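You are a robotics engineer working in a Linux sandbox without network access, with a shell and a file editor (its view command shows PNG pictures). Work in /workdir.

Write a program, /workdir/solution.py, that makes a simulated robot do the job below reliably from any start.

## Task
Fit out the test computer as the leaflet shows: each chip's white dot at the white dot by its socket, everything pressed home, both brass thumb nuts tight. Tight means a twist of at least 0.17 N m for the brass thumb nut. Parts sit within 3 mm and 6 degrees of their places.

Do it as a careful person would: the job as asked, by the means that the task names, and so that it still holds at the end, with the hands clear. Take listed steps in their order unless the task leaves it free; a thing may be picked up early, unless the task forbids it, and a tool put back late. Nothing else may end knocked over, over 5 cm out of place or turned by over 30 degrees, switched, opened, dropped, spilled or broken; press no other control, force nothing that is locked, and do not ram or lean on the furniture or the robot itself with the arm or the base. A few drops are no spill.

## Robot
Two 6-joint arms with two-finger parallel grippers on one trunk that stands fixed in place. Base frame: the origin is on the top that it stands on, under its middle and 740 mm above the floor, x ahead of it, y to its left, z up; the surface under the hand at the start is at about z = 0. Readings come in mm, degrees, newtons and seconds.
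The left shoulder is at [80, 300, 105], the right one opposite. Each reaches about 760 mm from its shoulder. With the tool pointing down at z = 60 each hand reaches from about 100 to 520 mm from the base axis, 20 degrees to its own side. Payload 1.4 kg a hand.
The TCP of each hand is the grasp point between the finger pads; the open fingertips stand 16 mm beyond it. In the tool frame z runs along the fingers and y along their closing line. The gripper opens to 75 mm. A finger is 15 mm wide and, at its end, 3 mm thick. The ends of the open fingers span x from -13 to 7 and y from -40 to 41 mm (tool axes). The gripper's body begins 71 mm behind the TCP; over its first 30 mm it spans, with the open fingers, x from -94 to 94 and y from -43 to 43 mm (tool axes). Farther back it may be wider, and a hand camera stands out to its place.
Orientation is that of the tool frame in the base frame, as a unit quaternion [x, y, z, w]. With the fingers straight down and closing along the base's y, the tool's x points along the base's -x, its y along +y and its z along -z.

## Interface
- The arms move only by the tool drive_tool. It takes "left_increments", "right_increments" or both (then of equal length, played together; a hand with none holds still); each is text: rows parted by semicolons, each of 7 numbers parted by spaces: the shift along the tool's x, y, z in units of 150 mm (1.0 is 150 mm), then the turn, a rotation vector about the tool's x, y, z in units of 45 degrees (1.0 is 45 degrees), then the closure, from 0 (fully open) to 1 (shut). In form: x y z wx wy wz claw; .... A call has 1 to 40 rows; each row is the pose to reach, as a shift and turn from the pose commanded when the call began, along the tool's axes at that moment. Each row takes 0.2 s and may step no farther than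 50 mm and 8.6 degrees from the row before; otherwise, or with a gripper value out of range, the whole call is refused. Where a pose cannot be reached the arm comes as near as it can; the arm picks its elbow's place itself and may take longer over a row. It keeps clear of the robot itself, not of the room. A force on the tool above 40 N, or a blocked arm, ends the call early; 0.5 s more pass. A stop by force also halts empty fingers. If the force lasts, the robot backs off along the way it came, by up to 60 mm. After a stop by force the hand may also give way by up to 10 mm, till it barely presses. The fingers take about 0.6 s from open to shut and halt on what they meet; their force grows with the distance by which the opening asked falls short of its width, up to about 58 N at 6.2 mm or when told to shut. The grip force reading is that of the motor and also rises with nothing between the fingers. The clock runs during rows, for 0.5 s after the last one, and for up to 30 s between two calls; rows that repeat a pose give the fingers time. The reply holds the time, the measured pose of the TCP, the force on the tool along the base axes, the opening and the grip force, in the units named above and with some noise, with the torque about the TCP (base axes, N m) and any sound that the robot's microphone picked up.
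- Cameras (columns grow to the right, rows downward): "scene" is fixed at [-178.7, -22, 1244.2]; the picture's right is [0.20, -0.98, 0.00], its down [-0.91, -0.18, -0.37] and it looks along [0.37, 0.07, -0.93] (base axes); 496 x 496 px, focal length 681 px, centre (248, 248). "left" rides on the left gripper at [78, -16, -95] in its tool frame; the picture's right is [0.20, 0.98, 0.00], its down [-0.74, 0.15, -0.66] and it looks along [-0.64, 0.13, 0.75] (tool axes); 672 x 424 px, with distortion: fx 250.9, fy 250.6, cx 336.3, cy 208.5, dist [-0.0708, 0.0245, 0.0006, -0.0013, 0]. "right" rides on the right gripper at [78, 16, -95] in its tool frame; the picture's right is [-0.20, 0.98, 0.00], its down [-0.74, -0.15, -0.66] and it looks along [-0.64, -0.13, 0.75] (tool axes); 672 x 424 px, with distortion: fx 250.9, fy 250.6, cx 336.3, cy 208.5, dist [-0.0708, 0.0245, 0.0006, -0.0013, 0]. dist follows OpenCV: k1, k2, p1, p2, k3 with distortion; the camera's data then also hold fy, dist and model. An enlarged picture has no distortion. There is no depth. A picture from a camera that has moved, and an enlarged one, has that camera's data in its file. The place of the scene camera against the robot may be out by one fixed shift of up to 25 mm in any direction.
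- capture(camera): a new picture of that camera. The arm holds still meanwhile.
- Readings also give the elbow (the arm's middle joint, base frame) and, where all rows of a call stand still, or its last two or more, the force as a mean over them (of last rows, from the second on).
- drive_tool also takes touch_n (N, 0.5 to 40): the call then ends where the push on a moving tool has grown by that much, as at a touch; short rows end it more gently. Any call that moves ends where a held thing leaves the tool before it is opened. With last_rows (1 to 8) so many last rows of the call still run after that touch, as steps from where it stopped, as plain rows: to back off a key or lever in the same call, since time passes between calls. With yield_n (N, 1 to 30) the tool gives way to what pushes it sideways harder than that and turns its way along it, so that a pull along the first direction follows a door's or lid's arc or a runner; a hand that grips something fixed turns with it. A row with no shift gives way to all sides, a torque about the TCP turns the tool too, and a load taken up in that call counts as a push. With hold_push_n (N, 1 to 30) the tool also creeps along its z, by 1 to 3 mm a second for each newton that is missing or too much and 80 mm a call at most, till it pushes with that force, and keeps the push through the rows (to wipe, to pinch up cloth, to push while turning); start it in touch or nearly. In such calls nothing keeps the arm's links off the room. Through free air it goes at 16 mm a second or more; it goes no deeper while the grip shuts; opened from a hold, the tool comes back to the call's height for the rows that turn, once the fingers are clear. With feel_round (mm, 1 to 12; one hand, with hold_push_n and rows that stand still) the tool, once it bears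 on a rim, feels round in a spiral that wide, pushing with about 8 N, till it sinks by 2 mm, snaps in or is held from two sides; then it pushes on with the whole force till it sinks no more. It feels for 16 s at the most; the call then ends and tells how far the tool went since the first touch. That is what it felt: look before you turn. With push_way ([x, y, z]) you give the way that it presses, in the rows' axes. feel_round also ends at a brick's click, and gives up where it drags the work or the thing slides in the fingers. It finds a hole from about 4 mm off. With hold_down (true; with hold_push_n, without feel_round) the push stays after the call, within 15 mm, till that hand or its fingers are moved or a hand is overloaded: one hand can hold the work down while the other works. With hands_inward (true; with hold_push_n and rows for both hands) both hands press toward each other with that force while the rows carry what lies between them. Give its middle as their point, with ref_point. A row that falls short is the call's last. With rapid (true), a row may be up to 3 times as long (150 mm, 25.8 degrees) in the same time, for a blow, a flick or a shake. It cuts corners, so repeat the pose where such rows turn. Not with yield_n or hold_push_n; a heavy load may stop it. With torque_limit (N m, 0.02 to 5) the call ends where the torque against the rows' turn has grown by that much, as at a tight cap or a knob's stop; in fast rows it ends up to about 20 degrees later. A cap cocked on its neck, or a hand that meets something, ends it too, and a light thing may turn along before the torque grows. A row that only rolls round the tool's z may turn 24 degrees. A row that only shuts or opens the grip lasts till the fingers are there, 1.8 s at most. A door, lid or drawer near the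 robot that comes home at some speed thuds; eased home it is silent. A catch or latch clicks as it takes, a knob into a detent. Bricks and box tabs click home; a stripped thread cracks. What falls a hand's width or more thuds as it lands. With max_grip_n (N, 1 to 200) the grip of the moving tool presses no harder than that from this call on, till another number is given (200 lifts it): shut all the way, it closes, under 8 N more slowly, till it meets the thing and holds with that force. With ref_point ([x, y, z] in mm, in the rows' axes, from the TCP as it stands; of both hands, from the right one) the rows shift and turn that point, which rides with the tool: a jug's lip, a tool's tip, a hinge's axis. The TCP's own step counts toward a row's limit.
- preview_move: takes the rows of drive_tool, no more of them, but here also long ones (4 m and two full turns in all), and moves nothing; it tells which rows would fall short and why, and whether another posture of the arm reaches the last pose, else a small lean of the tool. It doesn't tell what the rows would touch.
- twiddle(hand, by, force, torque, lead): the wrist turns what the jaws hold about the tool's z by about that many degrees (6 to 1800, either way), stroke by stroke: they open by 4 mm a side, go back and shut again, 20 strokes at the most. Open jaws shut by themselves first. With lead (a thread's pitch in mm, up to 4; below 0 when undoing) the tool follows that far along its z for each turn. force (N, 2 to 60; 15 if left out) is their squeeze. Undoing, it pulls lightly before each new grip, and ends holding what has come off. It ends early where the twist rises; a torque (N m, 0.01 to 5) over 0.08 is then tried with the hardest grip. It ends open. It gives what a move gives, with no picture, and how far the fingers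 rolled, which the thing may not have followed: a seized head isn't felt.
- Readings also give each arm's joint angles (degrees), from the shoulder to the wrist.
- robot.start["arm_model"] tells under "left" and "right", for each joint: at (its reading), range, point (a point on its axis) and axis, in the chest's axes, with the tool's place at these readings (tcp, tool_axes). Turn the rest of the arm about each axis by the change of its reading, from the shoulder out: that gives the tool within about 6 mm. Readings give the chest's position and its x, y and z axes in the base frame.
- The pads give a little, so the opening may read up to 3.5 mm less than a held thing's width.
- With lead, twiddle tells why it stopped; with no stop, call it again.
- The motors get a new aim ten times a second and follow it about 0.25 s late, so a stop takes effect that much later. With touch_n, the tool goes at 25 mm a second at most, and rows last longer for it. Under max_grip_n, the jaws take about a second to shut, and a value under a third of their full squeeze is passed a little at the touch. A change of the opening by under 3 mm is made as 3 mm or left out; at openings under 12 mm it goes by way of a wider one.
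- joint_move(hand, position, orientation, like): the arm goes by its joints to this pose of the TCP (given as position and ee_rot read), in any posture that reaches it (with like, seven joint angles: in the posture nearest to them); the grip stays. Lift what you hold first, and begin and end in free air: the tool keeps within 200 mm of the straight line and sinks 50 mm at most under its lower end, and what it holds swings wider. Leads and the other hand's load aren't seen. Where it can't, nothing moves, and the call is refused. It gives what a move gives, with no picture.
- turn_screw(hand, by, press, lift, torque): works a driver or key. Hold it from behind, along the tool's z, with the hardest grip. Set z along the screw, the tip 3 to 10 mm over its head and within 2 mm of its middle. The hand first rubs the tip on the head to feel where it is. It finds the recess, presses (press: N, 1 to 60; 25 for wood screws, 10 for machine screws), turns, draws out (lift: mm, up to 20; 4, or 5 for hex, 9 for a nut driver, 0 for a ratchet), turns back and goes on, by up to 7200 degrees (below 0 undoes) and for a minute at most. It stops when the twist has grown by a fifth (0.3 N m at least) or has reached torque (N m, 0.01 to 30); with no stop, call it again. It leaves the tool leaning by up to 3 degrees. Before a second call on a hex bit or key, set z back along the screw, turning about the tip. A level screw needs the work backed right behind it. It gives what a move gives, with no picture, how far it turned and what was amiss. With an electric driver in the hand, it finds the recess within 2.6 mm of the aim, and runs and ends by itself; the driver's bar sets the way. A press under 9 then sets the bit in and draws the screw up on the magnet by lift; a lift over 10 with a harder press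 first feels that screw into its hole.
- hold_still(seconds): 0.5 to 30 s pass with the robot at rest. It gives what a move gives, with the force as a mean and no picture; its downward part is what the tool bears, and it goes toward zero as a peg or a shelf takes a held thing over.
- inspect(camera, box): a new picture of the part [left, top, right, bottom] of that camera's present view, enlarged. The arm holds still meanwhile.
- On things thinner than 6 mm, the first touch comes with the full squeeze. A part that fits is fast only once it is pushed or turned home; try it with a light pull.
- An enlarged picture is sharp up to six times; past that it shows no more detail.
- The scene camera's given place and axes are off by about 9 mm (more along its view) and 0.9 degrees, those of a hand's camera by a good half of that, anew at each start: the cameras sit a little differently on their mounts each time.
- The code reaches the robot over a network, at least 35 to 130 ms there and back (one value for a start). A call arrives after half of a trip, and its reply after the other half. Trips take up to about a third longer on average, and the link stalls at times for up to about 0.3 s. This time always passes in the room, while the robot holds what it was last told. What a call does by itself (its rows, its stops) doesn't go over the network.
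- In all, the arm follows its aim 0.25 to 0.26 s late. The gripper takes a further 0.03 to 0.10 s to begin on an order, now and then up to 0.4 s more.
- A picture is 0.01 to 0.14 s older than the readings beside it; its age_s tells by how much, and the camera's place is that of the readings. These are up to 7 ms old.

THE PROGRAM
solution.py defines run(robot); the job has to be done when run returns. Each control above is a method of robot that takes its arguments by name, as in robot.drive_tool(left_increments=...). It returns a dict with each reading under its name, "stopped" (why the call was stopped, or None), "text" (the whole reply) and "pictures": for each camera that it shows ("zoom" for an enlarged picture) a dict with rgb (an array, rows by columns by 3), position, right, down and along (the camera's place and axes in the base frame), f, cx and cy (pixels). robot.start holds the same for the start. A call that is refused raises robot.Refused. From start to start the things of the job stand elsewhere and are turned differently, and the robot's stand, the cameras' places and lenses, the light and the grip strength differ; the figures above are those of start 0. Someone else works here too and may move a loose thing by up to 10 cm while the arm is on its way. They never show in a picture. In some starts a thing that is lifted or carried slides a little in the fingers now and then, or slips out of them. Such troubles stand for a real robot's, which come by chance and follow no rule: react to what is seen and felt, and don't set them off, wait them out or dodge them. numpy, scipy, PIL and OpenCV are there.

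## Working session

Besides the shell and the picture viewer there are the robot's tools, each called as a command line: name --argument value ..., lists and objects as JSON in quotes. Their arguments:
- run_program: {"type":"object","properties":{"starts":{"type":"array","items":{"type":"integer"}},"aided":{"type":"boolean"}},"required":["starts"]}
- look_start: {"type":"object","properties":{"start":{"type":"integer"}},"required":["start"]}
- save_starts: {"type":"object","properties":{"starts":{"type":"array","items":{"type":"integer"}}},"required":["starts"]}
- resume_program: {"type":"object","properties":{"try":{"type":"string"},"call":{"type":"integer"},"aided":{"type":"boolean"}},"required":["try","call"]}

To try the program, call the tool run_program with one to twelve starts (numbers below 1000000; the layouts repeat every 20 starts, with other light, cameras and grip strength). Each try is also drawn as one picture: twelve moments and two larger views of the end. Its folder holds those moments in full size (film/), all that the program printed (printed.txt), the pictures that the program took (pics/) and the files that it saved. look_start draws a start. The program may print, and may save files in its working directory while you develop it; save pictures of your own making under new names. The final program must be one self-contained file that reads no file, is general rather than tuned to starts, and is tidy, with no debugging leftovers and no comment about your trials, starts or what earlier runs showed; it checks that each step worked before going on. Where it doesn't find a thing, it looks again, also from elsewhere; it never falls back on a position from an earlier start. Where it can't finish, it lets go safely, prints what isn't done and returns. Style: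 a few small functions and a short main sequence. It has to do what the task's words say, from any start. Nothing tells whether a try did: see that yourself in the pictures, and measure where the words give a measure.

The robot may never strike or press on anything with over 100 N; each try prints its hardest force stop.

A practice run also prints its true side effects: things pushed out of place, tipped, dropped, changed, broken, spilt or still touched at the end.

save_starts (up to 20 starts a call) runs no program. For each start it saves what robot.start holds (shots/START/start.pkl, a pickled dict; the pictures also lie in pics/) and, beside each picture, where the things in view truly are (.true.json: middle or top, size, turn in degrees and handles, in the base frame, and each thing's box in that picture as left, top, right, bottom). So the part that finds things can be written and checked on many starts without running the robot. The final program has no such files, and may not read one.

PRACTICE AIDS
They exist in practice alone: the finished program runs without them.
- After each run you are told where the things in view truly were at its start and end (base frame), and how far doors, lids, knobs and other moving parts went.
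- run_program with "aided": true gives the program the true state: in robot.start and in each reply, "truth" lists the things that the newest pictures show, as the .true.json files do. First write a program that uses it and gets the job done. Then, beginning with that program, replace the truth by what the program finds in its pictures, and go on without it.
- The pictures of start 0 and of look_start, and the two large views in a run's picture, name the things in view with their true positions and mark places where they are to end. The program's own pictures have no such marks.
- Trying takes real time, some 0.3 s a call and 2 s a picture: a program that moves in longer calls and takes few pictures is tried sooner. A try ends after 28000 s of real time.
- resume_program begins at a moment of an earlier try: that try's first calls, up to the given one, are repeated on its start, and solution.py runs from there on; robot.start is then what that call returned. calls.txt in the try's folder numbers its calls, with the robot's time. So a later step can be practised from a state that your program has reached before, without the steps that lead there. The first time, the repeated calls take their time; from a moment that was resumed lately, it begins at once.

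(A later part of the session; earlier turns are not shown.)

```bash
cd /workdir; cat src/i_seat.py src/f_cell.py
```

```text
# ---------------------------------------------------------------- seating

NUDGES = [(0, 0), (0, 0), (0.9, 0), (-0.9, 0), (1.8, 0), (-1.8, 0), (0, 0.6), (0, -0.6)]


def see_board(cell, arm, seat):
    """An enlarged picture of a seat; where the board does not show well in it, a wider one."""
    def around(span):
        return carry(seat, list(itertools.product((-span, span), (10 - span, span - 10), (0, PCB - seat[2, 3]))))

    with contextlib.suppress(Lost):
        return sight(cell, arm, cell.board, around(40))
    expected = arm.drift @ seat
    sight(cell, arm, cell.board, around(120), (12, 12, 3, 1, 1, 4))
    if norm(gap(expected, arm.drift @ seat) * (1, 1, 0, 0, 0, 3)) > 7:
        raise Lost(cell.board)
    return sight(cell, arm, cell.board, around(40), least=0.3)


def swing_fuse(cell, arm, angle):
    """Swings the held fuse between the pads: held lightly, it is wiped up along a post."""
    cost, wall, way, hold = wipe(cell, arm, cell.relief(), inv(arm.held.in_hand), angle)
    if cost == np.inf:
        raise Trouble("there is no room to stand the fuse up")
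    cell.travel(arm, arm.inverse(wall @ way[0] @ hold))
    see_board(cell, arm, wall)
    arm.settle(wall @ way[1] @ hold, within=1)
    arm.grip(0, 3)
    side, reach, aways = np.sign(angle), abs(way[1, 0, 3]) - 4, []
    for push in range(6, 45, 3):
        arm.follow([wall @ flat(side * (reach - push), 0, min(push - 24, 8)) @ hold])
        aways.append(side * (inv(wall) @ arm.tool @ inv(hold))[0, 3])
        log("wipe", push, (inv(wall) @ arm.tool @ inv(hold))[:3, 3], arm.force, arm.reply[arm.side + "_grasp_force"], arm.width, [t for t in truth("fuse") if t[1][0] > 30])
        if aways[-1] < 0.5 or sum(away < 2.5 for away in aways) > 2:
            break
    arm.grip(0, 50)
    arm.held.in_hand = inv(hold)
    arm.follow([wall @ way[3] @ hold])


def stand_up(cell, arm, seat, tilt):
    """Turns a fuse that was picked up lying till it can go into its seat, at best from fingers with this tilt."""
    part, way = arm.held, np.array([[raised(seat, height) for height in (0, 9, 20)]])
    part.kind, part.in_hand = FUSE, part.in_hand @ LIE
    for attempt in range(5):
        show_held(cell, arm, 25 if attempt else 5)
        angle = lean(inv(part.in_hand))
        log("stood", angle - tilt, tilt, [t for t in truth("fuse") if t[1][0] > 30])
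        if abs(angle - tilt) < 6 + 2 * attempt or (abs(angle) < 33 and hurdle(arm, way @ inv(part.in_hand), cell.relief(), FUSE.width + 6) < 4):
            return
        swing_fuse(cell, arm, angle - tilt)
    raise Trouble("the fuse can't be stood up")


def hover(cell, arm, seat):
    if arm.held.kind not in (*CHIPS, SINK):
        show_held(cell, arm)
    cell.travel(arm, arm.inverse(raised(seat, arm.held.kind.depth + 14) @ inv(arm.held.in_hand)))


def line_up(cell, arm, goal):
    """Brings the held part to this pose by sight."""
    part = arm.held
    for within in (0.7, 0.7, 0.8, 0.9, 1.1, 1.5, 2.5):
        see_held(cell, arm, see_board(cell, arm, goal))
        feet = corners_of(part)[::2]
        miss = carry(goal @ inv(part.pose), feet) - feet
        log("miss", gap(part.pose, goal), "in hand", gap(arm.tool @ part.in_hand, part.pose))
        if norm(miss * (1, 1, 0.25), axis=1).max() < within:
            return
        arm.settle(goal @ inv(part.pose) @ arm.tool, carry(inv(arm.tool), feet), 0.55, 4)
    raise Trouble(f"the {part.kind.name} can't be lined up")


def proud(part, seat):
    """How far the higher end of a part stands out of its seat."""
    ends = part.shape.bounds[0, :, :1] * (1, 0, 0)
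    return carry(inv(seat) @ part.pose, ends)[:, 2].max()


def push_in(cell, arm, seat, force):
    """Lets the held part down and pushes. Tells whether it went in: it then sinks under the push, and is seen to be down."""
    part, kind = arm.held, arm.held.kind
    arm.slide((0, 0, -proud(part, seat) - 2), 2)
    landed = arm.tool[2, 3]
    arm.press(force, part.in_hand[:3, 3])
    if kind.depth < 3:
        return True
    for more in (6, 10):
        if landed - arm.tool[2, 3] > 1.5:
            arm.press(kind.push + more, part.in_hand[:3, 3])
        sunk = landed - arm.tool[2, 3]
        see_held(cell, arm, see_board(cell, arm, seat))
        log("pushed", force, proud(part, seat), sunk, gap(seat, part.pose), arm.force)
        if proud(part, seat) < kind.home + 1.5 and (sunk > 0.45 * kind.depth or kind is BAR):
            return True
        if sunk < 2 or kind is BAR:
            break
    return False


def insert(cell, arm, seat):
    """Puts the held part into its seat. Where it lands on the rim, it is tried a little beside, and a little harder."""
    kind = arm.held.kind
    for attempt, nudge in enumerate(NUDGES):
        hover(cell, arm, seat)
        line_up(cell, arm, pose(arm.tool[:3, :2] @ nudge) @ raised(seat, kind.depth + 4.5))
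        if push_in(cell, arm, seat, kind.push + 4 * (attempt > 0)):
            return
        arm.slide((0, 0, kind.depth + 8))
    raise Trouble(f"the {kind.name} does not go in")


def start_nut(cell, arm, seat):
    """Sets the held nut on its stud and gives it a first turn, till it stays there under a light pull."""
    nut, yaws = arm.held, np.arange(0, -91, -7.5)
    for nudge in (0, 0, 1.5, -1.5, 3, -3):
        hover(cell, arm, seat)
        line_up(cell, arm, seat @ flat(nudge, 0, NUT.depth + 4.5))
        tools = np.array([seat @ flat(nudge, 0, NUT.depth - 1, yaw) @ inv(nut.pose) @ arm.tool for yaw in yaws])
        arm.slide((0, 0, NUT.depth - 1 - proud(nut, seat)), 2)
        arm.follow(tools, 4)
        log("turned", gap(tools[-1], arm.tool), arm.force, truth("nut"))
        arm.follow(raised(tools[-1:], 11))
        see_held(cell, arm, see_board(cell, arm, seat))
        log("pushed", -4, proud(nut, seat), gap(seat, nut.pose), truth("nut"))
        if proud(nut, seat) < NUT.depth + 1:
            arm.follow(tools[-1:])
            return
        arm.follow(raised(tools[::-1], 11))
    raise Trouble("the thumb nut does not take")


def press_top(cell, arm, part, seat, force):
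    """Presses on the middle of a part with the shut fingertips."""
    top = np.array([0, 0, part.kind.height + 5])
    tool = resting_on(inv(part.in_hand), top)
    arm.grip(0, 30)
    if norm(gap(arm.tool, seat @ tool)[:3]) > 45:
        cell.travel(arm, arm.inverse(raised(seat @ tool, 20)))
        see_board(cell, arm, seat)
    arm.settle(seat @ tool, tries=2)
    arm.slide((0, 0, -9), 2)
    arm.press(force, carry(inv(tool), top))
    arm.slide((0, 0, 30))


def seated_pose(views, part, seat):
    """The pose that suits these views of a part at its seat best, and its score."""
    near, far = (fit_views(views, [Thing(part.shape, seat)], doubt, seat, tries, 0.9)
                 for doubt, tries in (((0.3,) * 6, 2), ((1.2, 1.2, 2, 2, 2, 2.5), 12)))
    found = near if near.score + 0.04 > far.score else far
    return found.motion @ seat, found.score


def astray(part, seat):
    """How far a corner of a part is off its seat, sideways."""
    return norm((corners_of(part) - corners_of(Thing(part.shape, seat)))[:, :2], axis=1).max()


def is_home(cell, arm, part, seat):
    """Whether a part is home in its seat, as seen from two places together, and from more where that is in doubt."""
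    views = []
    for count in range(1, 6):
        picture = see_board(cell, arm, seat)
        views.append((picture, arm.hand(picture) + cell.things(part)))
        if count > 1:
            part.pose, score = seated_pose(views, part, seat)
            log("seen at seat", score, proud(part, seat), astray(part, seat), gap(seat, part.pose))
            home = max(proud(part, seat), astray(part, seat) - 1) < part.kind.home
            if score > (0.65 - 0.06 * count if home else 1.35 - 0.2 * count):
                part.pose = seat if home else part.pose
                return home
        cell.look_elsewhere(arm, carry(seat, (0, 0, part.kind.height / 2)), seat[:3, count % 2])
    raise Lost(part)


def press_home(cell, part, seat):
    """Presses a part that has a flat top once more, and sees that it is home. One that is not is left to be taken out again."""
    for force in (28, 32) if part.kind in (*CHIPS, SINK) else (0,):
        if force:
            press_top(cell, part.arm, part, seat, force)
        if is_home(cell, part.arm, part, seat):
            return
        if astray(part, seat) > 2:
            break
    part.placed = False
    raise Trouble(f"the {part.kind.name} is not home")


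def tighten(arm, tools, idle):
    """Turns through these poses with the full grip, a little at a time. Tells whether the twist has risen enough."""
    arm.grip(0)
    twists = []
    for first in range(0, len(tools) - 2, 2):
        arm.follow(tools[first:first + 3], 1)
        twists.append(arm.twist - idle)
        log("tighten", first, twists[-1] > 0.24, idle, twists[-1], arm.width, arm.reply[arm.side + "_grasp_force"], gap(tools[first + 2], arm.tool), truth("nut"))
        if arm.width < 0.8 * NUT.width:
            break
        if twists[-1] > 0.24 or sum(twist > 0.15 for twist in twists) > 2:
            return True
    return False


def strokes(cell, nut, seat):
    """The arm that turns a nut on its stud best, and the tool's poses on the seated nut through one clockwise stroke."""
    relief, options = cell.relief(nut), []
    for arm, tilt in itertools.product(cell.arms, (0, -12, 12, -24, 24)):
        tools = np.array([seat @ grip_at(0, 0, 4, yaw, tilt) for yaw in np.arange(0, -720, -7.5)])
        costs = hurdle(arm, np.stack([tools, raised(tools, 8)], 1), relief, NUT.width + 11)
        options += [(costs[first:first + size].mean() + 40 / size + abs(tilt) / 8, arm, tools[first:first + size])
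                    for first in range(48) for size in (9, 13, 17, 21, 25, 29)]
    cost, arm, tools = min(options, key=lambda option: option[0])
    log("stroke", arm.side, len(tools), cost, turn_of(tools[0]))
    if cost == np.inf:
        raise Trouble("there is no room to turn the thumb nut")
    return arm, tools


def see_nut(cell, arm, nut, seat):
    """How far a nut has yet to go down its stud."""
    picture, nut.pose = see_board(cell, arm, seat), raised(seat, np.clip(proud(nut, seat), 0, NUT.depth - 1.5))
    found = fit(picture, [nut], arm.hand(picture) + cell.things(nut), (0.3, 0.3, 1.5, 0.3, 0.3, 0.1), tries=6)
    if found.score < 0.25:
        raise Lost(nut)
    nut.pose = found.motion @ nut.pose
    log("seen at seat", found.score, proud(nut, seat), 0, gap(seat, nut.pose))
    return max(proud(nut, seat), 0)


def screw_on(cell, nut, seat):
    """Runs a nut that is on its stud down with light strokes, and tightens it till the twist has risen in two grips."""
    (arm, tools), heights, idle, tight = strokes(cell, nut, seat), [], [], 0
    cell.take_up(arm)
    arm.grip(NUT.width + 11)
    cell.travel(arm, arm.inverse(raised(tools[0], 22)))
    while tight < 2:
        if len(idle) * len(tools) > 550:
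            raise Trouble("the thumb nut does not get tight")
        if idle:
            arm.follow(raised(tools[::-1], heights[-1]))
        heights.append(see_nut(cell, arm, nut, seat))
        arm.settle(raised(tools[0], heights[-1]), tries=2)
        if len(idle) < 2 or 1 < heights[-1] < heights[-4:][0] - 0.4:
            arm.grip(0, 15)
            arm.follow(raised(tools, heights[-1]), 1)
            log("ran", heights[-1], arm.width, arm.twist, truth("nut"))
        else:
            tight += tighten(arm, raised(tools, heights[-1]), np.median(idle))
        idle.append(arm.twist)
        arm.grip(NUT.width + 11)
    arm.slide((0, 0, 25))


# ---------------------------------------------------------------- the cell

def corners_of(thing, margin=0.0):
    low, high = thing.shape.bounds[:, 0].min(0) - margin, thing.shape.bounds[:, 1].max(0) + margin
    return carry(thing.pose, list(itertools.product(*zip(low, high))))


def within(part, thing, margin):
    """Which points of the part lie in the box round the thing, widened by this margin."""
    points, bounds = carry(inv(thing.pose) @ part.pose, part.kind.skin), thing.shape.bounds
    return np.all((points > bounds[:, 0].min(0) - margin) & (points < bounds[:, 1].max(0) + margin), axis=1)


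def table_tint(picture, board):
    """The colour cast of a picture, from the table round the board."""
    around = [(u, v, 0) for u in range(-380, 381, 20) for v in range(-300, 191, 20) if abs(u) > 135 or abs(v) > 115]
    pixels = picture.pixels(carry(board, around))
    colours = picture.sample(pixels[None])[0][picture.holds(pixels)]
    like = likeness(colours, TABLE)
    tint = np.median(np.exp(colours[like >= np.median(like)]) - DARK, axis=0) / TABLE[:3]
    return tint / tint.mean()


def find_board(picture, others, middle, span, doubt):
    """The board's pose as this picture has it, and the score of that."""
    best = 0.0, None
    for _, place in itertools.islice(spot(picture, BOARD, flat(*middle, 0, -90), span, 4, 30), 3):
        found = fit(picture, [Thing(BOARD, place)], others, doubt, tries=10, enough=0.65)
        best = max(best, (found.score, found.motion @ place), key=lambda pair: pair[0])
        if best[0] > 0.6:
            break
    return best


class Cell:
    """The two arms and all that is known of the things on the table."""

    def __init__(self, robot):
        self.robot, self.arms = robot, [Arm(robot, side) for side in ("left", "right")]
        self.board, self.holders, self.parts, self.sightings = Thing(BOARD, None), [], [], []
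        self.searched, self.active, self.setbacks, self.chance = set(), self.arms[0], 0, np.random.default_rng(0)
        self.scene, self.misses, self.dropped = Picture(robot.start["pictures"]["scene"]), [], []

    @property
    def troubles(self):
        """What a step may end with: a failed check, a refused call, or a search or sum that has no result."""
        return Trouble, self.robot.Refused, ValueError, IndexError

    def things(self, *without):
        return [thing for thing in [self.board, *self.holders, *self.parts] if thing.pose is not None and thing not in without]

    def relief(self, *without):
        """What the arms have to keep clear of, with room for tray and rack as long as they have not been found."""
        fixed = [Thing(ROOM, self.board.pose), Thing(STANDS, np.eye(4))] + [Thing(CLUTTER, self.board.pose)] * (len(self.holders) < 2)
        return Relief(self.things(self.active.held, *without) + fixed)

    def shift(self, thing, motion):
        """Moves a thing on the table, with the parts that are in it, by the level share of this motion."""
        moved = motion @ thing.pose
        motion = flat(*moved[:2, 3], thing.pose[2, 3], heading(motion[:, 0])) @ pose(-thing.pose[:3, 3])
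        for part in self.contents(thing):
            part.pose, part.seen_from = motion @ part.pose, None if part.seen_from is None else carry(motion, part.seen_from)
        thing.pose = motion @ thing.pose
        return motion

    def contents(self, thing):
        """The parts that stand in a thing, or lie on or against it."""
        return [part for part in self.parts if part.holder is thing or (
            part.holder is None and part not in (thing, self.active.held) and within(part, thing, 4).any())]

    def travel(self, arm, joints):
        load = None if arm.held is None else carry(arm.held.in_hand, arm.held.kind.skin)
        stops = route(arm, reachable(joints), self.relief(), load)
        arm.drift = np.eye(4)
        if not arm.drive(arm.sweep([stop - arm.offsets for stop in stops])) or norm(gap(arm.tool, arm.forward(joints))[:3]) > 25:
            raise Trouble("the arm was stopped on its way")

    def try_travel(self, arm, joints):
        with contextlib.suppress(Trouble):
            self.travel(arm, joints)
            return True
        return False

    def look_elsewhere(self, arm, point, along, distances=(200, 260)):
        """Takes the camera to some other place nearby from which it sees this point, if it can along this line."""
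        joints, sights = viewpoints(arm, point, distances, self.relief())
        away = norm(joints - arm.joints, axis=1)
        order = np.argsort(away / 100 + 3 * (away < 20) - 2 * abs(sights @ along) + self.chance.random(len(joints)) / 2)
        any(self.try_travel(arm, joints[k]) for k in order[:3])

    def other(self, arm):
        return self.arms[arm is self.arms[0]]

    def take_up(self, arm):
        """Gets the other arm out of this one's way. A stop of that one has set this one's command anew as well."""
        self.park(self.other(arm))
        if arm is not self.active:
            arm.anchor()
        self.active = arm

    def park(self, arm):
        if abs(arm.joints + arm.offsets - PARKED).max() > 6:
            self.travel(arm, PARKED)
        if arm.opening < 55 and not arm.held:
            arm.grip(60)

    def calibrate(self, arm):
        """Looks at the board and the fingers in many postures, and solves for joint offsets and camera mount."""
        self.take_up(arm)
        targets = carry(self.board.pose, [(u, v, PCB) for u, v in ((0, 0), (-60, -30), (60, -30), (40, 40))])
        relief = self.relief()
        views = [viewpoints(arm, target, (190, 250, 330), relief)[0] for target in targets]
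        choices, taken, seen = np.concatenate(views), [], 0
        cameras = arm.forward(choices) @ arm.mount
        merit = cameras[:, 2, 3] - 2 * norm(np.cross(cameras[:, :3, 3] - targets[0], cameras[:, :3, :3] @ (0, -0.3, 0.95)), axis=1)
        for _ in range(20):
            taken.append(choices[merit.argmax()])
            merit = norm((choices[:, None] - taken) * (1.5, 1, 1, 1, 1.5, 0.5), axis=2).min(1)
            if not self.try_travel(arm, taken[-1]):
                continue
            if seen < 4:
                arm.grip((OPENING, 45, 20, 60)[seen])
            if self.sight_board(arm, seen):
                seen += 1
                if seen <= 4:
                    self.sight_fingers(arm)
            if seen >= 9:
                arm.calibrated = True
                return
        raise Trouble(f"the {arm.side} camera does not find the board")

    def sight_board(self, arm, seen):
        picture = arm.look(corners_of(self.board, 10 if seen else 150))
        others = arm.hand(picture) + self.things(self.board)
        if seen:
            doubt = (8, 8, 8, 2, 2, 2) if seen < 4 else (3, 3, 3, 0.8, 0.8, 0.8)
            place = self.board.pose
        else:
            doubt, (_, place) = (3, 3, 3, 1, 1, 1), find_board(picture, others, self.board.pose[:2, 3], 220, (8, 8, 8, 2.5, 2.5, 4))
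            if place is None:
                return False
        found = fit(picture, [Thing(BOARD, place)], others, doubt, picture.pose, tries=12, enough=0.65)
        if found.score < 0.5 or found.count < 80:
            return False
        if not seen:
            arm.tint = table_tint(picture, found.motion @ place)
        self.add_sighting(arm, picture, found, place, (0.7, 0.7, 0.7, 0.2, 0.2, 0.2))
        return True

    def sight_fingers(self, arm):
        picture = arm.look(carry(arm.tool, list(itertools.product((7,), (-50, 50), (20, -35)))))
        *fingers, palm = arm.hand(picture)
        found = fit(picture, fingers, [palm] + self.things(), (4, 4, 4, 0.4, 0.4, 0.4), picture.pose, tries=10)
        if found.score > 0.55:
            self.add_sighting(arm, picture, found, palm.pose @ ROUNDING, (0.1, 0.1, 0.3, 0.02, 0.02, 0.1), False)

    def add_sighting(self, arm, picture, found, place, noise, of_board=True):
        spread = inv(found.weight + 1e-3 * np.eye(6)) + np.diag(np.square(noise))
        seen = inv(picture.pose) @ found.motion @ place
        self.sightings.append((arm, arm.joints, inv(seen), np.linalg.cholesky(inv(spread)).T, of_board))
        self.solve()

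    def solve(self):
        """The joint offsets, camera mounts and board pose that suit all sightings best."""
        def misses(values):
            rows = [values[:24] / np.tile([2] * 6 + [4] * 3 + [0.5] * 3, 2)]
            for arm, own in zip(self.arms, values[:24].reshape(2, 12)):
                arm.offsets, arm.camera_error = own[:6], pose(own[6:9], own[9:])
            self.board.pose = flat(*values[24:26], 0, values[26])
            for arm, joints, seen, weight, of_board in self.sightings:
                place = inv(arm.forward(joints + arm.offsets)) @ self.board.pose if of_board else np.eye(4)
                rows.append(weight @ gap(np.eye(4), inv(arm.mount) @ place @ seen))
            return np.concatenate(rows)

        now = [np.r_[arm.offsets, gap(np.eye(4), arm.camera_error)] for arm in self.arms]
        start = np.r_[now[0], now[1], self.board.pose[:2, 3], heading(self.board.pose[:, 0])]
        misses(least_squares(misses, start, loss="soft_l1", f_scale=2, ftol=1e-4, max_nfev=12).x)
```

```bash
cd /workdir; cat src/c_vision.py src/b_models.py
```

```text
# ---------------------------------------------------------------- seeing

DARK = 20.0


class Picture:
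    """A picture without distortion, with the pose of its camera (x right, y down, z along the view)."""

    def __init__(self, data, tint=1.0):
        self.rgb, self.f = data["rgb"], data["f"]
        self.centre = np.array([data["cx"], data["cy"]]) - 0.5
        self.size = np.array(self.rgb.shape[1::-1])
        self.pose = pose(data["position"])
        self.pose[:3, :3] = Rotation.from_matrix(np.array([data["right"], data["down"], data["along"]]).T).as_matrix()
        self.log = np.log(cv2.GaussianBlur((self.rgb / tint).astype(np.float32), (0, 0), 0.8) + DARK)

    def pixels(self, points):
        local = carry(inv(self.pose), points)
        return self.f * local[..., :2] / np.maximum(local[..., 2:], 1) + self.centre

    def rays(self, pixels):
        return np.c_[(pixels - self.centre) / self.f, np.ones(len(pixels))] @ self.pose[:3, :3].T

    def holds(self, pixels, margin=3):
        return np.all((pixels > margin) & (pixels < self.size - margin), axis=-1)

    def sample(self, pixels):
        return cv2.remap(self.log, pixels.astype(np.float32), None, cv2.INTER_LINEAR, borderMode=cv2.BORDER_REPLICATE)

    def frame(self, points):
        """A box of the picture's own proportions round these points, which shows up to 4.5 pixels a millimetre."""
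        pixels = np.clip(self.pixels(points), 0, self.size)
        least = max(self.f / norm(np.mean(points, 0) - self.pose[:3, 3]) / 4.5, 1 / 6)
        span = self.size * min(max(*(np.ptp(pixels, axis=0) + 16) / self.size, least), 1)
        corner = np.clip((pixels.min(0) + pixels.max(0) - span) / 2, 0, self.size - span)
        return [int(value) for value in (*corner, *(corner + span))]


def cast(picture, pixels, things):
    """Depth, expected colour and shine, and number of the thing that shows at each pixel (-1 for the table)."""
    rays, eye = picture.rays(pixels), picture.pose[:3, 3]
    depth, paint, seen = np.full(len(rays), 1e4), np.tile(np.array(TABLE, float), (len(rays), 1)), np.full(len(rays), -1)
    for number, thing in enumerate(things):
        shape, local, origin = thing.shape, rays @ thing.pose[:3, :3], carry(inv(thing.pose), eye)
        middles, radii = shape.bounds.mean(1) - origin, norm(np.ptp(shape.bounds, axis=1), axis=1) / 2
        near = (middles @ local.T) ** 2 >= np.outer((middles ** 2).sum(1) - radii ** 2, (local ** 2).sum(1))
        for index in np.flatnonzero(near.any(1)):
            rows, planes = np.flatnonzero(near[index]), shape.planes[index]
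            slope = local[rows] @ planes[:, :3].T + 1e-12
            reach = -(planes[:, :3] @ origin + planes[:, 3]) / slope
            enter = np.where(slope < 0, reach, -np.inf)
            first, face = enter.max(1), enter.argmax(1)
            hit = (first > 0) & (first < np.where(slope > 0, reach, np.inf).min(1)) & (first < depth[rows])
            depth[rows[hit]], seen[rows[hit]], paint[rows[hit]] = first[hit], number, shape.paints[index]
            paint[rows[hit], :3] *= 0.55 + 0.45 * np.clip(planes[face[hit], :3] @ thing.pose[2, :3], 0, 1)[:, None]
    return depth, paint, seen


@dataclass
class Edges:
    """Edge points that ought to show: place, direction, the log colours on their two sides, whether they shine,
    and their worth, which is greater where few others run the same way."""
    points: np.ndarray
    tangents: np.ndarray
    before: np.ndarray
    after: np.ndarray
    shiny: np.ndarray
    source: np.ndarray
    worth: np.ndarray


def across(picture, points, tangents):
    pixels = picture.pixels(points)
    along = picture.pixels(points + 0.1 * tangents) - pixels
    return pixels, along[:, ::-1] * [1, -1] / (norm(along, axis=1, keepdims=True) + 1e-9)


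def visible_edges(picture, things, others, most=500):
    points, tangents, source = [], [], []
    for number, thing in enumerate(things):
        shape, eye = thing.shape, carry(inv(thing.pose), picture.pose[:3, 3])
        placed = carry(thing.pose, shape.points)
        rows = np.flatnonzero(((shape.faces @ np.r_[eye, 1]).max(1) > 0) & picture.holds(picture.pixels(placed), 6))
        points.append(placed[rows])
        tangents.append(shape.tangents[rows] @ thing.pose[:3, :3].T)
        source.append(np.c_[np.full(len(rows), number), rows])
    keep = slice(None, None, sum(map(len, points)) // (3 * most) + 1)
    points, tangents, source = (np.concatenate(part)[keep] for part in (points, tangents, source))
    pixels, normals = across(picture, points, tangents)
    depth, paint, _ = cast(picture, np.concatenate([pixels + k * normals for k in (-2.5, -0.3, 0.3, 2.5)]), things + others)
    depth, colour, shiny = depth.reshape(4, -1), np.log(paint[:, :3] + DARK).reshape(4, -1, 3), paint[:, 3].reshape(4, -1).any(0)
    own = carry(inv(picture.pose), points)[:, 2]
    clean = (norm(colour[0] - colour[1], axis=1) < 0.25) & (norm(colour[2] - colour[3], axis=1) < 0.25)
    stands_out = norm(colour[2] - colour[1], axis=1) > np.where(shiny, 0.1, 0.4)
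    shown = (depth[1:3].min(0) > own * (1 - 2 / picture.f) - 0.3) & clean & stands_out
    worth = ((normals[shown] @ normals[shown].T) ** 8).sum(1) ** -0.5
    return Edges(points[shown], tangents[shown], colour[1, shown], colour[2, shown], shiny[shown], source[shown],
                 worth * len(worth) / max(worth.sum(), 1e-9))


def hue(log_colour):
    return log_colour - log_colour.mean(-1, keepdims=True)


def edge_evidence(picture, edges, points, tangents, reach):
    """For each edge point: how well each step across it, out to reach pixels, looks like that edge."""
    pixels, normals = across(picture, points, tangents)
    strip = picture.sample(pixels[:, None] + normals[:, None] * np.arange(-reach - 3, reach + 4)[:, None])
    step = (edges.after - edges.before).astype(np.float32)
    step = hue(step) + (step - hue(step)) / (1 + (norm(hue(step), axis=1, keepdims=True) / 0.6) ** 4)
    size, plain, hues = norm(step, axis=1, keepdims=True), np.exp(strip), hue(strip)
    slope, jump = (np.where(edges.shiny[:, None], norm(change, axis=2), np.einsum("nsc,nc->ns", change, step / size))
                   for change in (plain[:, 3:-1] - plain[:, 1:-3], strip[:, 5:-1] - strip[:, 1:-5]))
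    wrong = (((hues[:, :-6] - hue(edges.before)[:, None]) ** 2).sum(2) + ((hues[:, 6:] - hue(edges.after)[:, None]) ** 2).sum(2))
    left, middle, right = slope[:, :-2], slope[:, 1:-1], slope[:, 2:]
    peak = (middle > left) & (middle >= right) & (middle > 0)
    offset = np.arange(-reach, reach + 1) + (left - right) / np.minimum(2 * (left - 2 * middle + right), -1e-6)
    strength = np.clip(jump / np.clip(0.5 * size, 0.25, 0.5), 0, 1) ** 2 * np.exp(-wrong / 0.3) * peak
    return pixels, normals, np.where(peak, offset, 0), strength


def best_shift(picture, edges, reach):
    """The shift in the picture, within reach pixels, at which the most edges are met."""
    _, normals, _, strength = edge_evidence(picture, edges, edges.points, edges.tangents, int(1.5 * reach) + 2)
    strength = cv2.dilate(strength.astype(np.float32), np.ones((1, 3 + 2 * (reach // 12)), np.uint8))
    steps = np.linspace(-reach, reach, min(2 * reach + 1, 25))
    shifts = np.array(list(itertools.product(steps, steps)))
    columns = np.rint(normals @ shifts.T).astype(int) + strength.shape[1] // 2
    votes = edges.worth @ np.take_along_axis(strength, columns, 1) * (1 - 0.1 * norm(shifts, axis=1) / reach)
    return shifts[votes.argmax()]


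@dataclass
class Fit:
    """A motion, the share of the edges that are then met, their number, and the motion's inverse covariance."""
    motion: np.ndarray
    score: float = 0.0
    count: int = 0
    weight: np.ndarray = None


def leverage(picture, points, tangents, frame, step):
    """How many pixels each edge point moves across its edge for each millimetre and degree of the step."""
    normals, local = across(picture, points, tangents)[1], carry(inv(picture.pose), points)
    pull = np.c_[normals, -(normals * local[:, :2]).sum(1) / local[:, 2]] * picture.f / local[:, 2:]
    pull = pull @ picture.pose[:3, :3].T @ frame[:3, :3]
    return np.c_[pull, np.radians(np.cross(carry(inv(frame), points) - step[:3], pull))]


def matches(picture, edges, points, tangents, span, together):
    """How far off each edge point finds its edge, all together or each by itself; how clearly; and how much that counts."""
    if together:
        offset, strength = across(picture, points, tangents)[1] @ best_shift(picture, edges, span), np.ones(len(points))
    else:
        _, _, offset, strength = edge_evidence(picture, edges, points, tangents, span)
        choice = (strength * np.exp(-0.5 * (offset / (0.7 * span)) ** 2)).argmax(1)[:, None]
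        offset, strength = (np.take_along_axis(a, choice, 1)[:, 0] for a in (offset, strength))
    return offset, strength, edges.worth * min(1, 60 / len(points))


def refine(views, things, doubt, frame, step):
    """One descent of a fit, from this step on."""
    prior, reach = np.diag(1 / doubt ** 2), 40
    for stage, span in enumerate((40, 12, 16, 10, 7, 5, 4, 3, 3, 2, 2)):
        if stage and span > reach:
            continue
        motion = frame @ pose(step[:3], step[3:]) @ inv(frame)
        if stage in (0, 1, 7):
            moved, base = [Thing(thing.shape, motion @ thing.pose) for thing in things], inv(motion)
            shown = [(picture, visible_edges(picture, moved, others)) for picture, others in views]
            shown = [(picture, edges) for picture, edges in shown if len(edges.points) >= 12]
            if not shown:
                return Fit(np.eye(4))
        lines = [(carry(motion @ base, edges.points), edges.tangents @ (motion @ base)[:3, :3].T) for _, edges in shown]
        slopes = np.concatenate([leverage(picture, *line, frame, step) for (picture, _), line in zip(shown, lines)])
        if stage == 0:
            reach = int(np.clip(2.5 * np.percentile(norm(slopes * doubt, axis=1), 80), 4, 40))
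        span, change = min(span, reach), np.zeros(6)
        offset, strength, worth = np.hstack([matches(*view, *line, span, stage < 2) for view, line in zip(shown, lines)])
        for _ in range(4):
            miss = offset - slopes @ change
            trust = worth * strength / (1 + (miss / (0.3 * span)) ** 2) ** (1 if span > 3 else 2) / (0.25 * span) ** 2
            weight = slopes.T @ (slopes * trust[:, None])
            change = np.linalg.solve(weight + prior, slopes.T @ (offset * trust) - prior @ step)
        step = step + change
    score = np.average((strength > 0.2) * (abs(miss) < 1.4), weights=worth) - 0.002 * step @ prior @ step
    return Fit(frame @ pose(step[:3], step[3:]) @ inv(frame), score, len(miss), weight)


def fit_views(views, things, doubt, frame=None, tries=1, enough=0.75):
    """The motion that lays things, as one body, over the pictures of all views. A view is a picture and the
    other things that may hide them or show behind them.

    doubt holds how far they may be off, in mm and degrees along the axes of frame (the first one's pose).
    """
    frame, doubt, fits = things[0].pose if frame is None else frame, np.array(doubt, float), [Fit(np.eye(4))]
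    for kick in np.random.default_rng(0).normal(size=(tries, 6)) * (np.arange(tries) > 0)[:, None]:
        fits.append(refine(views, things, doubt, frame, kick * doubt))
        plenty = 0.8 * np.median([found.count for found in fits[1:]]) + 1
        best = max(fits, key=lambda found: found.score * min(found.count / plenty, 1))
        if best.score > enough:
            break
    return best


def fit(picture, things, others, doubt, frame=None, tries=1, enough=0.75):
    return fit_views([(picture, others)], things, doubt, frame, tries, enough)


def likeness(log_colours, paint, spread=0.25):
    """From 0 to 1: how well these colours can be that paint, in light or shade."""
    difference = log_colours - np.log(np.array(paint[:3], np.float32) + DARK)
    return np.exp(-0.5 * ((hue(difference) ** 2).sum(-1) / spread ** 2 + (difference.mean(-1) / (0.7 + paint[3])) ** 2))


def right_colour(picture, part, others):
    """Whether the top of a part's body shows, and looks more like its own paint than like that of a similar part."""
    low, high = part.shape.bounds[0]
    spots = low + (high - low) * np.random.default_rng(0).uniform((0.1, 0.1, 0.7), (0.9, 0.9, 1), (150, 3))
    pixels = picture.pixels(carry(part.pose, spots))
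    shown = (cast(picture, pixels, [part] + others)[2] == 0) & picture.holds(pixels)
    if shown.mean() < 0.6:
        return False
    similar = [part.kind] + [kind for family in (CHIPS, CARDS) if part.kind in family for kind in family]
    paints = np.log(np.array([kind.shape.paints[0, :3] for kind in similar]) + DARK)
    misses = norm(hue(np.median(picture.sample(pixels[None, shown])[0], axis=0) - paints), axis=1)
    return misses[0] < misses.min() + 0.04


def spot(picture, shape, around, span, step, turn=90):
    """Likely places of a shape, best first, within span and turn of a pose: where a patch of the size
    and colour of its first solid stands out from what lies on its four sides."""
    (low, high), grid = shape.bounds[0], np.arange(-span, span, step)
    size = np.rint((high - low)[:2] / step / 2).astype(int) * 2 + 1
    rim = max(size.min() // 8 * 2 + 1, 3)
    lattice = np.stack([*np.meshgrid(grid, grid), np.full((len(grid),) * 2, min(high[2] + 5, shape.bounds[..., 2].max()))], -1)
    pixels = picture.pixels(carry(around, lattice))
    colours = picture.sample(pixels)
    like = likeness(colours, shape.paints[0])
    like = np.where(picture.holds(pixels, 1), like / (like + 3 * likeness(colours, TABLE, 0.07) + 0.3), 0.3).astype(np.float32)
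    yaws, scores = np.arange(-turn, turn, np.clip(240 / size.max(), 4, 20)), []
    for yaw in yaws:
        swivel = cv2.getRotationMatrix2D((span / step,) * 2, yaw, 1)
        turned, sides = cv2.warpAffine(like, swivel, like.shape), []
        for axis, patch in ((1, (rim, size[1])), (0, (size[0], rim))):
            beside, reach = cv2.blur(turned, patch), (size[1 - axis] + rim) // 2 + 1
            sides += [np.roll(beside, k, axis) for k in (-reach, reach)]
        score = cv2.blur(turned, size) - 0.3 * np.max(sides, 0) - 0.7 * np.mean(sides, 0)
        scores.append(cv2.warpAffine(score, swivel, like.shape, flags=cv2.WARP_INVERSE_MAP | cv2.INTER_LINEAR))
    best = np.max(scores, 0)
    while best.max() > 0:
        peak = np.unravel_index(best.argmax(), best.shape)
        yaw = yaws[np.argmax([score[peak] for score in scores])]
        yield best[peak], around @ flat(*lattice[peak][:2], 0, yaw) @ flat(*-(low + high)[:2] / 2)
        best[norm(lattice - lattice[peak], axis=2) < 0.7 * step * np.sqrt(size.prod())] = 0


# A paint is red, green, blue and shine. Shiny faces may look light or dark; vague ones give no edges.
TABLE, GREEN, BLACK, WHITE = (200, 190, 160, 0), (45, 125, 80, 0), (50, 50, 52, 0), (230, 228, 220, 0)
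GREY, SLATE, MAUVE, PLUM = (165, 168, 172, 0), (85, 92, 105, 0), (108, 102, 106, 0), (108, 68, 96, 0)
RED, YELLOW, BLUE, VIOLET = (180, 50, 45, 0), (205, 165, 45, 0), (54, 78, 145, 0), (145, 60, 165, 0)
BRASS, STEEL, VAGUE = (170, 125, 40, 1), (170, 170, 168, 1), (np.nan, np.nan, np.nan, 0)

PCB = 13.6
SOCKETS = [(-88, -38, 53), (-16, -38, 53), (46, -38, 38), (97, -38, 38), (-92, -78, 33)]
POSTS = [(-55, 95), (-55, -3)]
BOARD = Shape(
    [box(0, 0, 12, PCB, 246, 202, GREEN), box(0, 0, 0, 8, 254, 210, SLATE)]
    + [box(x, y, PCB, 18.7, length, 19.4, BLACK) for x, y, length in SOCKETS]
    + [drum(x - length / 2 - 3.8, y, PCB, PCB + 0.1, 5.2, WHITE) for x, y, length in SOCKETS]
    + [box(x, -76, PCB, 23, 22, 8, BLACK) for x in (-26, 16)]
    + [box(68, 14 + 24 * k, PCB, 21.5, 92.3, 7.6, WHITE) for k in range(4)]
    + [box(-55, 20 + 26 * k, PCB, 25.4, 78, 9, BLACK) for k in range(3)]
    + [box(-8, 20 + 26 * k, PCB, PCB + 0.1, 10, 8, colour) for k, colour in enumerate((BLUE, YELLOW, RED))]
    + [box(x, y, PCB, 16, 19, 6, BLACK) for x, y in
       ((-100, -12), (-18, -14), (14, -14), (52, -14), (92, -14), (56, -66), (56, -80))]
    + [drum(x, y, PCB, 25, 8, BLUE) for x, y in ((88, -68), (102, -68), (95, -82))]
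    + [drum(*post, PCB, 86, 10, (120, 115, 35, 1), 6) for post in POSTS]
    + [drum(*post, 86, 101, 5.8, STEEL) for post in POSTS], 1.2)

WALL, LEAFLET, NEIGHBOUR = -420, 203, 385
ROOM = Shape([box(WALL - 200, 0, -1, 900, 400, 1600, WHITE), box(NEIGHBOUR + 300, 30, 0, 55, 600, 400, WHITE)]
             + [box(0, LEAFLET + 200 + 10 * k, 0, 19 * (k + 1), 440, 400, WHITE) for k in range(15)], 100)
STANDS = Shape([drum(0, 0, 0, 90, 96, BLACK), drum(0, 0, 0, 900, 56, BLACK)] + [box(58, y, 0, 3, 72, 200, BLACK) for y in (-300, 300)]
               + [drum(60, y, 0, 140, 84, BLACK) for y in (-300, 300)], 100)

# Cuts through a finger, from its tip up: z, front and back x, inner y, outer y at the front and at the back.
FINGER_CUTS = [(16, 7, -5.4, 0, 2.9, 2.3), (-10.6, 6.8, -29.2, 0.8, 7.7, 2.3),
               (-49.9, 6.8, -65.7, 3.3, 24, 24), (-60, 5.1, -97, 4.7, 24.1, 24.1)]


def finger(side):
    cuts = [[(front, side * inner, z), (back, side * inner, z), (front, side * thick, z), (back, side * thin, z)]
            for z, front, back, inner, thick, thin in FINGER_CUTS]
    return [(np.array(low + high), BLACK) for low, high in zip(cuts, cuts[1:])]


PALM = [box(-42, 0, -100, -66, 106, 92, VAGUE)]
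WRIST = [drum(-44, 0, -170, -100, 60, BLACK, 8), box(40, 0, -126, -112, 110, 44, BLACK), box(82, 0, -127, -82, 36, 68, BLACK)]
ROUNDING = pose((0.35, 0, 0.35))    # the hand's own camera sees the rounded fingertips this much short
FINGERS = {side: Shape(finger(side)) for side in (-1, 1)}
PALM_SHAPE = Shape([box(-42, 0, -100, -57, 112, 140, VAGUE)], 20)
CLUTTER = Shape([box(0, -60, 0, 28, 800, 520, GREY), box(255, 30, 0, 78, 210, 260, GREY)], 100)

TRAY = Shape([box(0, 4, 0, 6, 123, 201, GREY)] + [box(0, -71 + 45 * k, 6, 14, 120, 12.4, BLACK) for k in range(3)]
             + [box(x, 63, 6, 13, 22, 7, GREY) for x in (-28, 28)], 1.5)
RACK = Shape([box(0, 0, 0, 6, 124, 223, GREY)] + [box(0, -95 + 28 * k, 6, 15, 96, 8, GREY) for k in range(4)]
             + [box(0, 25 + 34 * k, 6, 21, 108, 10, GREY) for k in range(3)], 1.5)


@dataclass(eq=False)
class Kind:
    """A kind of part, standing on z = 0; it is gripped across y."""
    name: str
    solids: list
    bite: float             # height of the fingertips when it is gripped
    depth: float = 0.0      # how far it sinks into its seat
    offsets: tuple = (0,)   # where along x it may be gripped
    turns: tuple = (0,)     # the ways round it may go
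    push: float = 3.0       # the force that takes it home
    home: float = 1.0       # how far it may then seem to stand out

    def __post_init__(self):
        self.shape, self.skin = Shape(self.solids, 0.7), skin(self.solids, 2.5)
        self.height = self.shape.bounds[:, 1, 2].max()
        gripped = self.shape.bounds[self.shape.bounds[:, 1, 2] > self.bite, :, :2].reshape(-1, 2)
        (self.length, self.width), self.middle = np.ptp(gripped, axis=0), (gripped.min(0) + gripped.max(0)) / 2


def chip(name, length, top, paint, *marks):
    solids = [box(0, 0, 2.5, top, length, 13.7, paint), drum(3.4 - length / 2, 0, top, top + 0.05, 5.2, WHITE), *marks]
    pins = [box(0, y, 0, 6, length - 1.5, 1, VAGUE) for y in (-7.4, 7.4)]
    return Kind(name, solids + pins, 3.4, 2.5, (0, -length / 5, length / 5), push=18, home=1.2)


def card(name, paint):
    chips = [box(x, -2.1, z - 4.4, z + 4.4, length, 2.6, VAGUE)
             for x, z, length in ((-26, 39, 34), (21, 39, 19), (-30, 23, 19), (-2, 23, 19), (28, 23, 24))]
    solids = [box(0, 0, 7.2, 68, 100, 1.6, (*paint[:3], 1)), box(0, 0, 0, 7.2, 68, 1.6, VAGUE)]
    return Kind(name, solids + chips, 50, 7.2, (0, -15, 15, -30, 30), push=26, home=2)


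def rounded(length, width, radius, height, paint):
    corners = [drum(i * (length / 2 - radius), j * (width / 2 - radius), 0, height, 2 * radius, paint)[0] for i in (-1, 1) for j in (-1, 1)]
    return np.concatenate(corners), paint


PROCESSOR, VIDEO = chip("processor", 50.6, 7.6, BLACK), chip("video chip", 50.6, 7.6, PLUM)
ROM = chip("ROM", 35.3, 7.6, MAUVE, drum(-4.1, 0, 7.6, 7.65, 7.5, (165, 180, 190, 0)))
CLOCK = chip("clock chip", 30.2, 12.6, BLUE)
CHIPS = PROCESSOR, VIDEO, ROM, CLOCK
FUSE = Kind("fuse", [box(0, 0, 6.4, 16.7, 4.1, 18, VIOLET), box(0, 0, 16.7, 18.7, 5.1, 19.1, VIOLET)]
            + [box(0, y, 0, 6.4, 0.7, 5.4, STEEL) for y in (-4.9, 4.9)], 15, 6.4, turns=(0, 180), push=20, home=2.2)
FUSE_HEAD = flat(0, 0, 17.7)
LIE = pose((0, 0, 2.55), (0, -87.2, 0)) @ inv(FUSE_HEAD)
LYING_FUSE = Kind("fuse", [(carry(LIE, corners), paint) for corners, paint in FUSE.solids], 0.3, offsets=(5, 0))
SINK = Kind("heat sink", [box(0, 0, 3.7, 4.9, 53.7, 19, STEEL), box(0, 0, 0, 3.7, 53.8, 19.1, VAGUE)]
            + [box(0, 3.52 * (k - 2.5), 4.9, 12.9, 53.7, 1.4, STEEL) for k in range(6)], 0.3, 1.6, (0, -10, 10, -19, 19), (0, 180), 18, 0.5)
MEMORY = Kind("memory module", [box(0, 0, 5.2, 24.5, 89, 1.3, GREEN), box(0, 0, 0, 5.2, 74, 1.3, VAGUE)]
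              + [box(10.64 * (k - 3.5), -1.9, 9.4, 22.4, 7.5, 2.5, BLACK) for k in range(8)], 12, 5.2, (0, -15, 15), push=22, home=2)
CARDS = card("red card", RED), card("yellow card", YELLOW), card("blue card", BLUE)
BAR = Kind("clamp bar", [rounded(118, 18, 4, 7.8, BLACK)] + [drum(x, 0, 7.8, 7.85, 7, (90, 85, 70, 1)) for x in (-49, 49)],
           1.5, 15, (0, -15, 15), (0, 180), home=3.5)
NUT = Kind("thumb nut", [drum(0, 0, 4.7, 13, 22.4, BRASS, 24), drum(0, 0, 0, 4.7, 11.4, BRASS), drum(0, 0, 13, 13.05, 6.4, (60, 45, 20, 1))],
           0.3, 7, turns=tuple(range(0, 360, 20)))

FUSE_PLACES = [flat(x, -76, 16.3, 90) for x in (-26, 16)]
# What goes where on the board, in the leaflet's order.
SEATS = ([(kind, flat(x, y, 16.2)) for kind, (x, y, _) in zip((PROCESSOR, VIDEO, ROM, ROM, CLOCK), SOCKETS)]
         + [(FUSE, place) for place in FUSE_PLACES] + [(SINK, flat(-16, -38, 22.3))]
         + [(MEMORY, flat(68, 14 + 24 * k, 16.3)) for k in (3, 2, 1, 0)]
         + [(kind, flat(-55, 72 - 26 * k, 18.2)) for k, kind in enumerate(CARDS)]
         + [(BAR, flat(-55, 46, 86.4, 90))] + [(NUT, flat(*post, 94.2)) for post in POSTS])

# Where parts may stand in the holders.
STRIPS = [flat(x, -71 + 45 * k, 11.5, turn) for k in range(3) for x in (-36, -12, 12, 36) for turn in (0, 180)]
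MEMORY_SLOTS = [pose((0, -95 + 28 * k, 7.5), (2, 0, 0)) for k in range(4)]
CARD_SLOTS = [pose((0, 25 + 34 * k, 7.5), (1.5, 0, 0)) for k in range(3)]
STOCK = {TRAY: list(itertools.product(CHIPS, STRIPS)),
         RACK: [*itertools.product([MEMORY], MEMORY_SLOTS), *itertools.product(CARDS, CARD_SLOTS)]}
PLAY = {TRAY: (5, 0.5, 0.1, 0.2, 0.2, 1), RACK: (0.7, 0.3, 0.1, 1, 0.1, 0.3)}
COVER = {TRAY: Shape([box(x, y, 14, 19, length, 16, VAGUE) for x, y, length in ((-40, -71, 36), (33, -71, 50), (-34, -26, 36), (34, -26, 30), (-8, 19, 50))], 20),
         RACK: Shape([(carry(slot, kind.shape.corners[0]), VAGUE) for kind, slot in STOCK[RACK]], 20)}


@dataclass(eq=False)
class Part:
    kind: Kind
    pose: np.ndarray
    holder: Thing = None            # the tray, rack or board that it stands in
    seen_from: np.ndarray = None    # the camera's place, as long as it has been seen from there only
    arm: object = None              # the arm that took it last
    in_hand: np.ndarray = None      # its pose in that arm's tool
    place: np.ndarray = None        # the seat that it is bound for, on the board
    placed: bool = False            # it has been let go there
    home: bool = False              # it has been seen to be home there

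    @property
    def shape(self):
        return self.kind.shape
```

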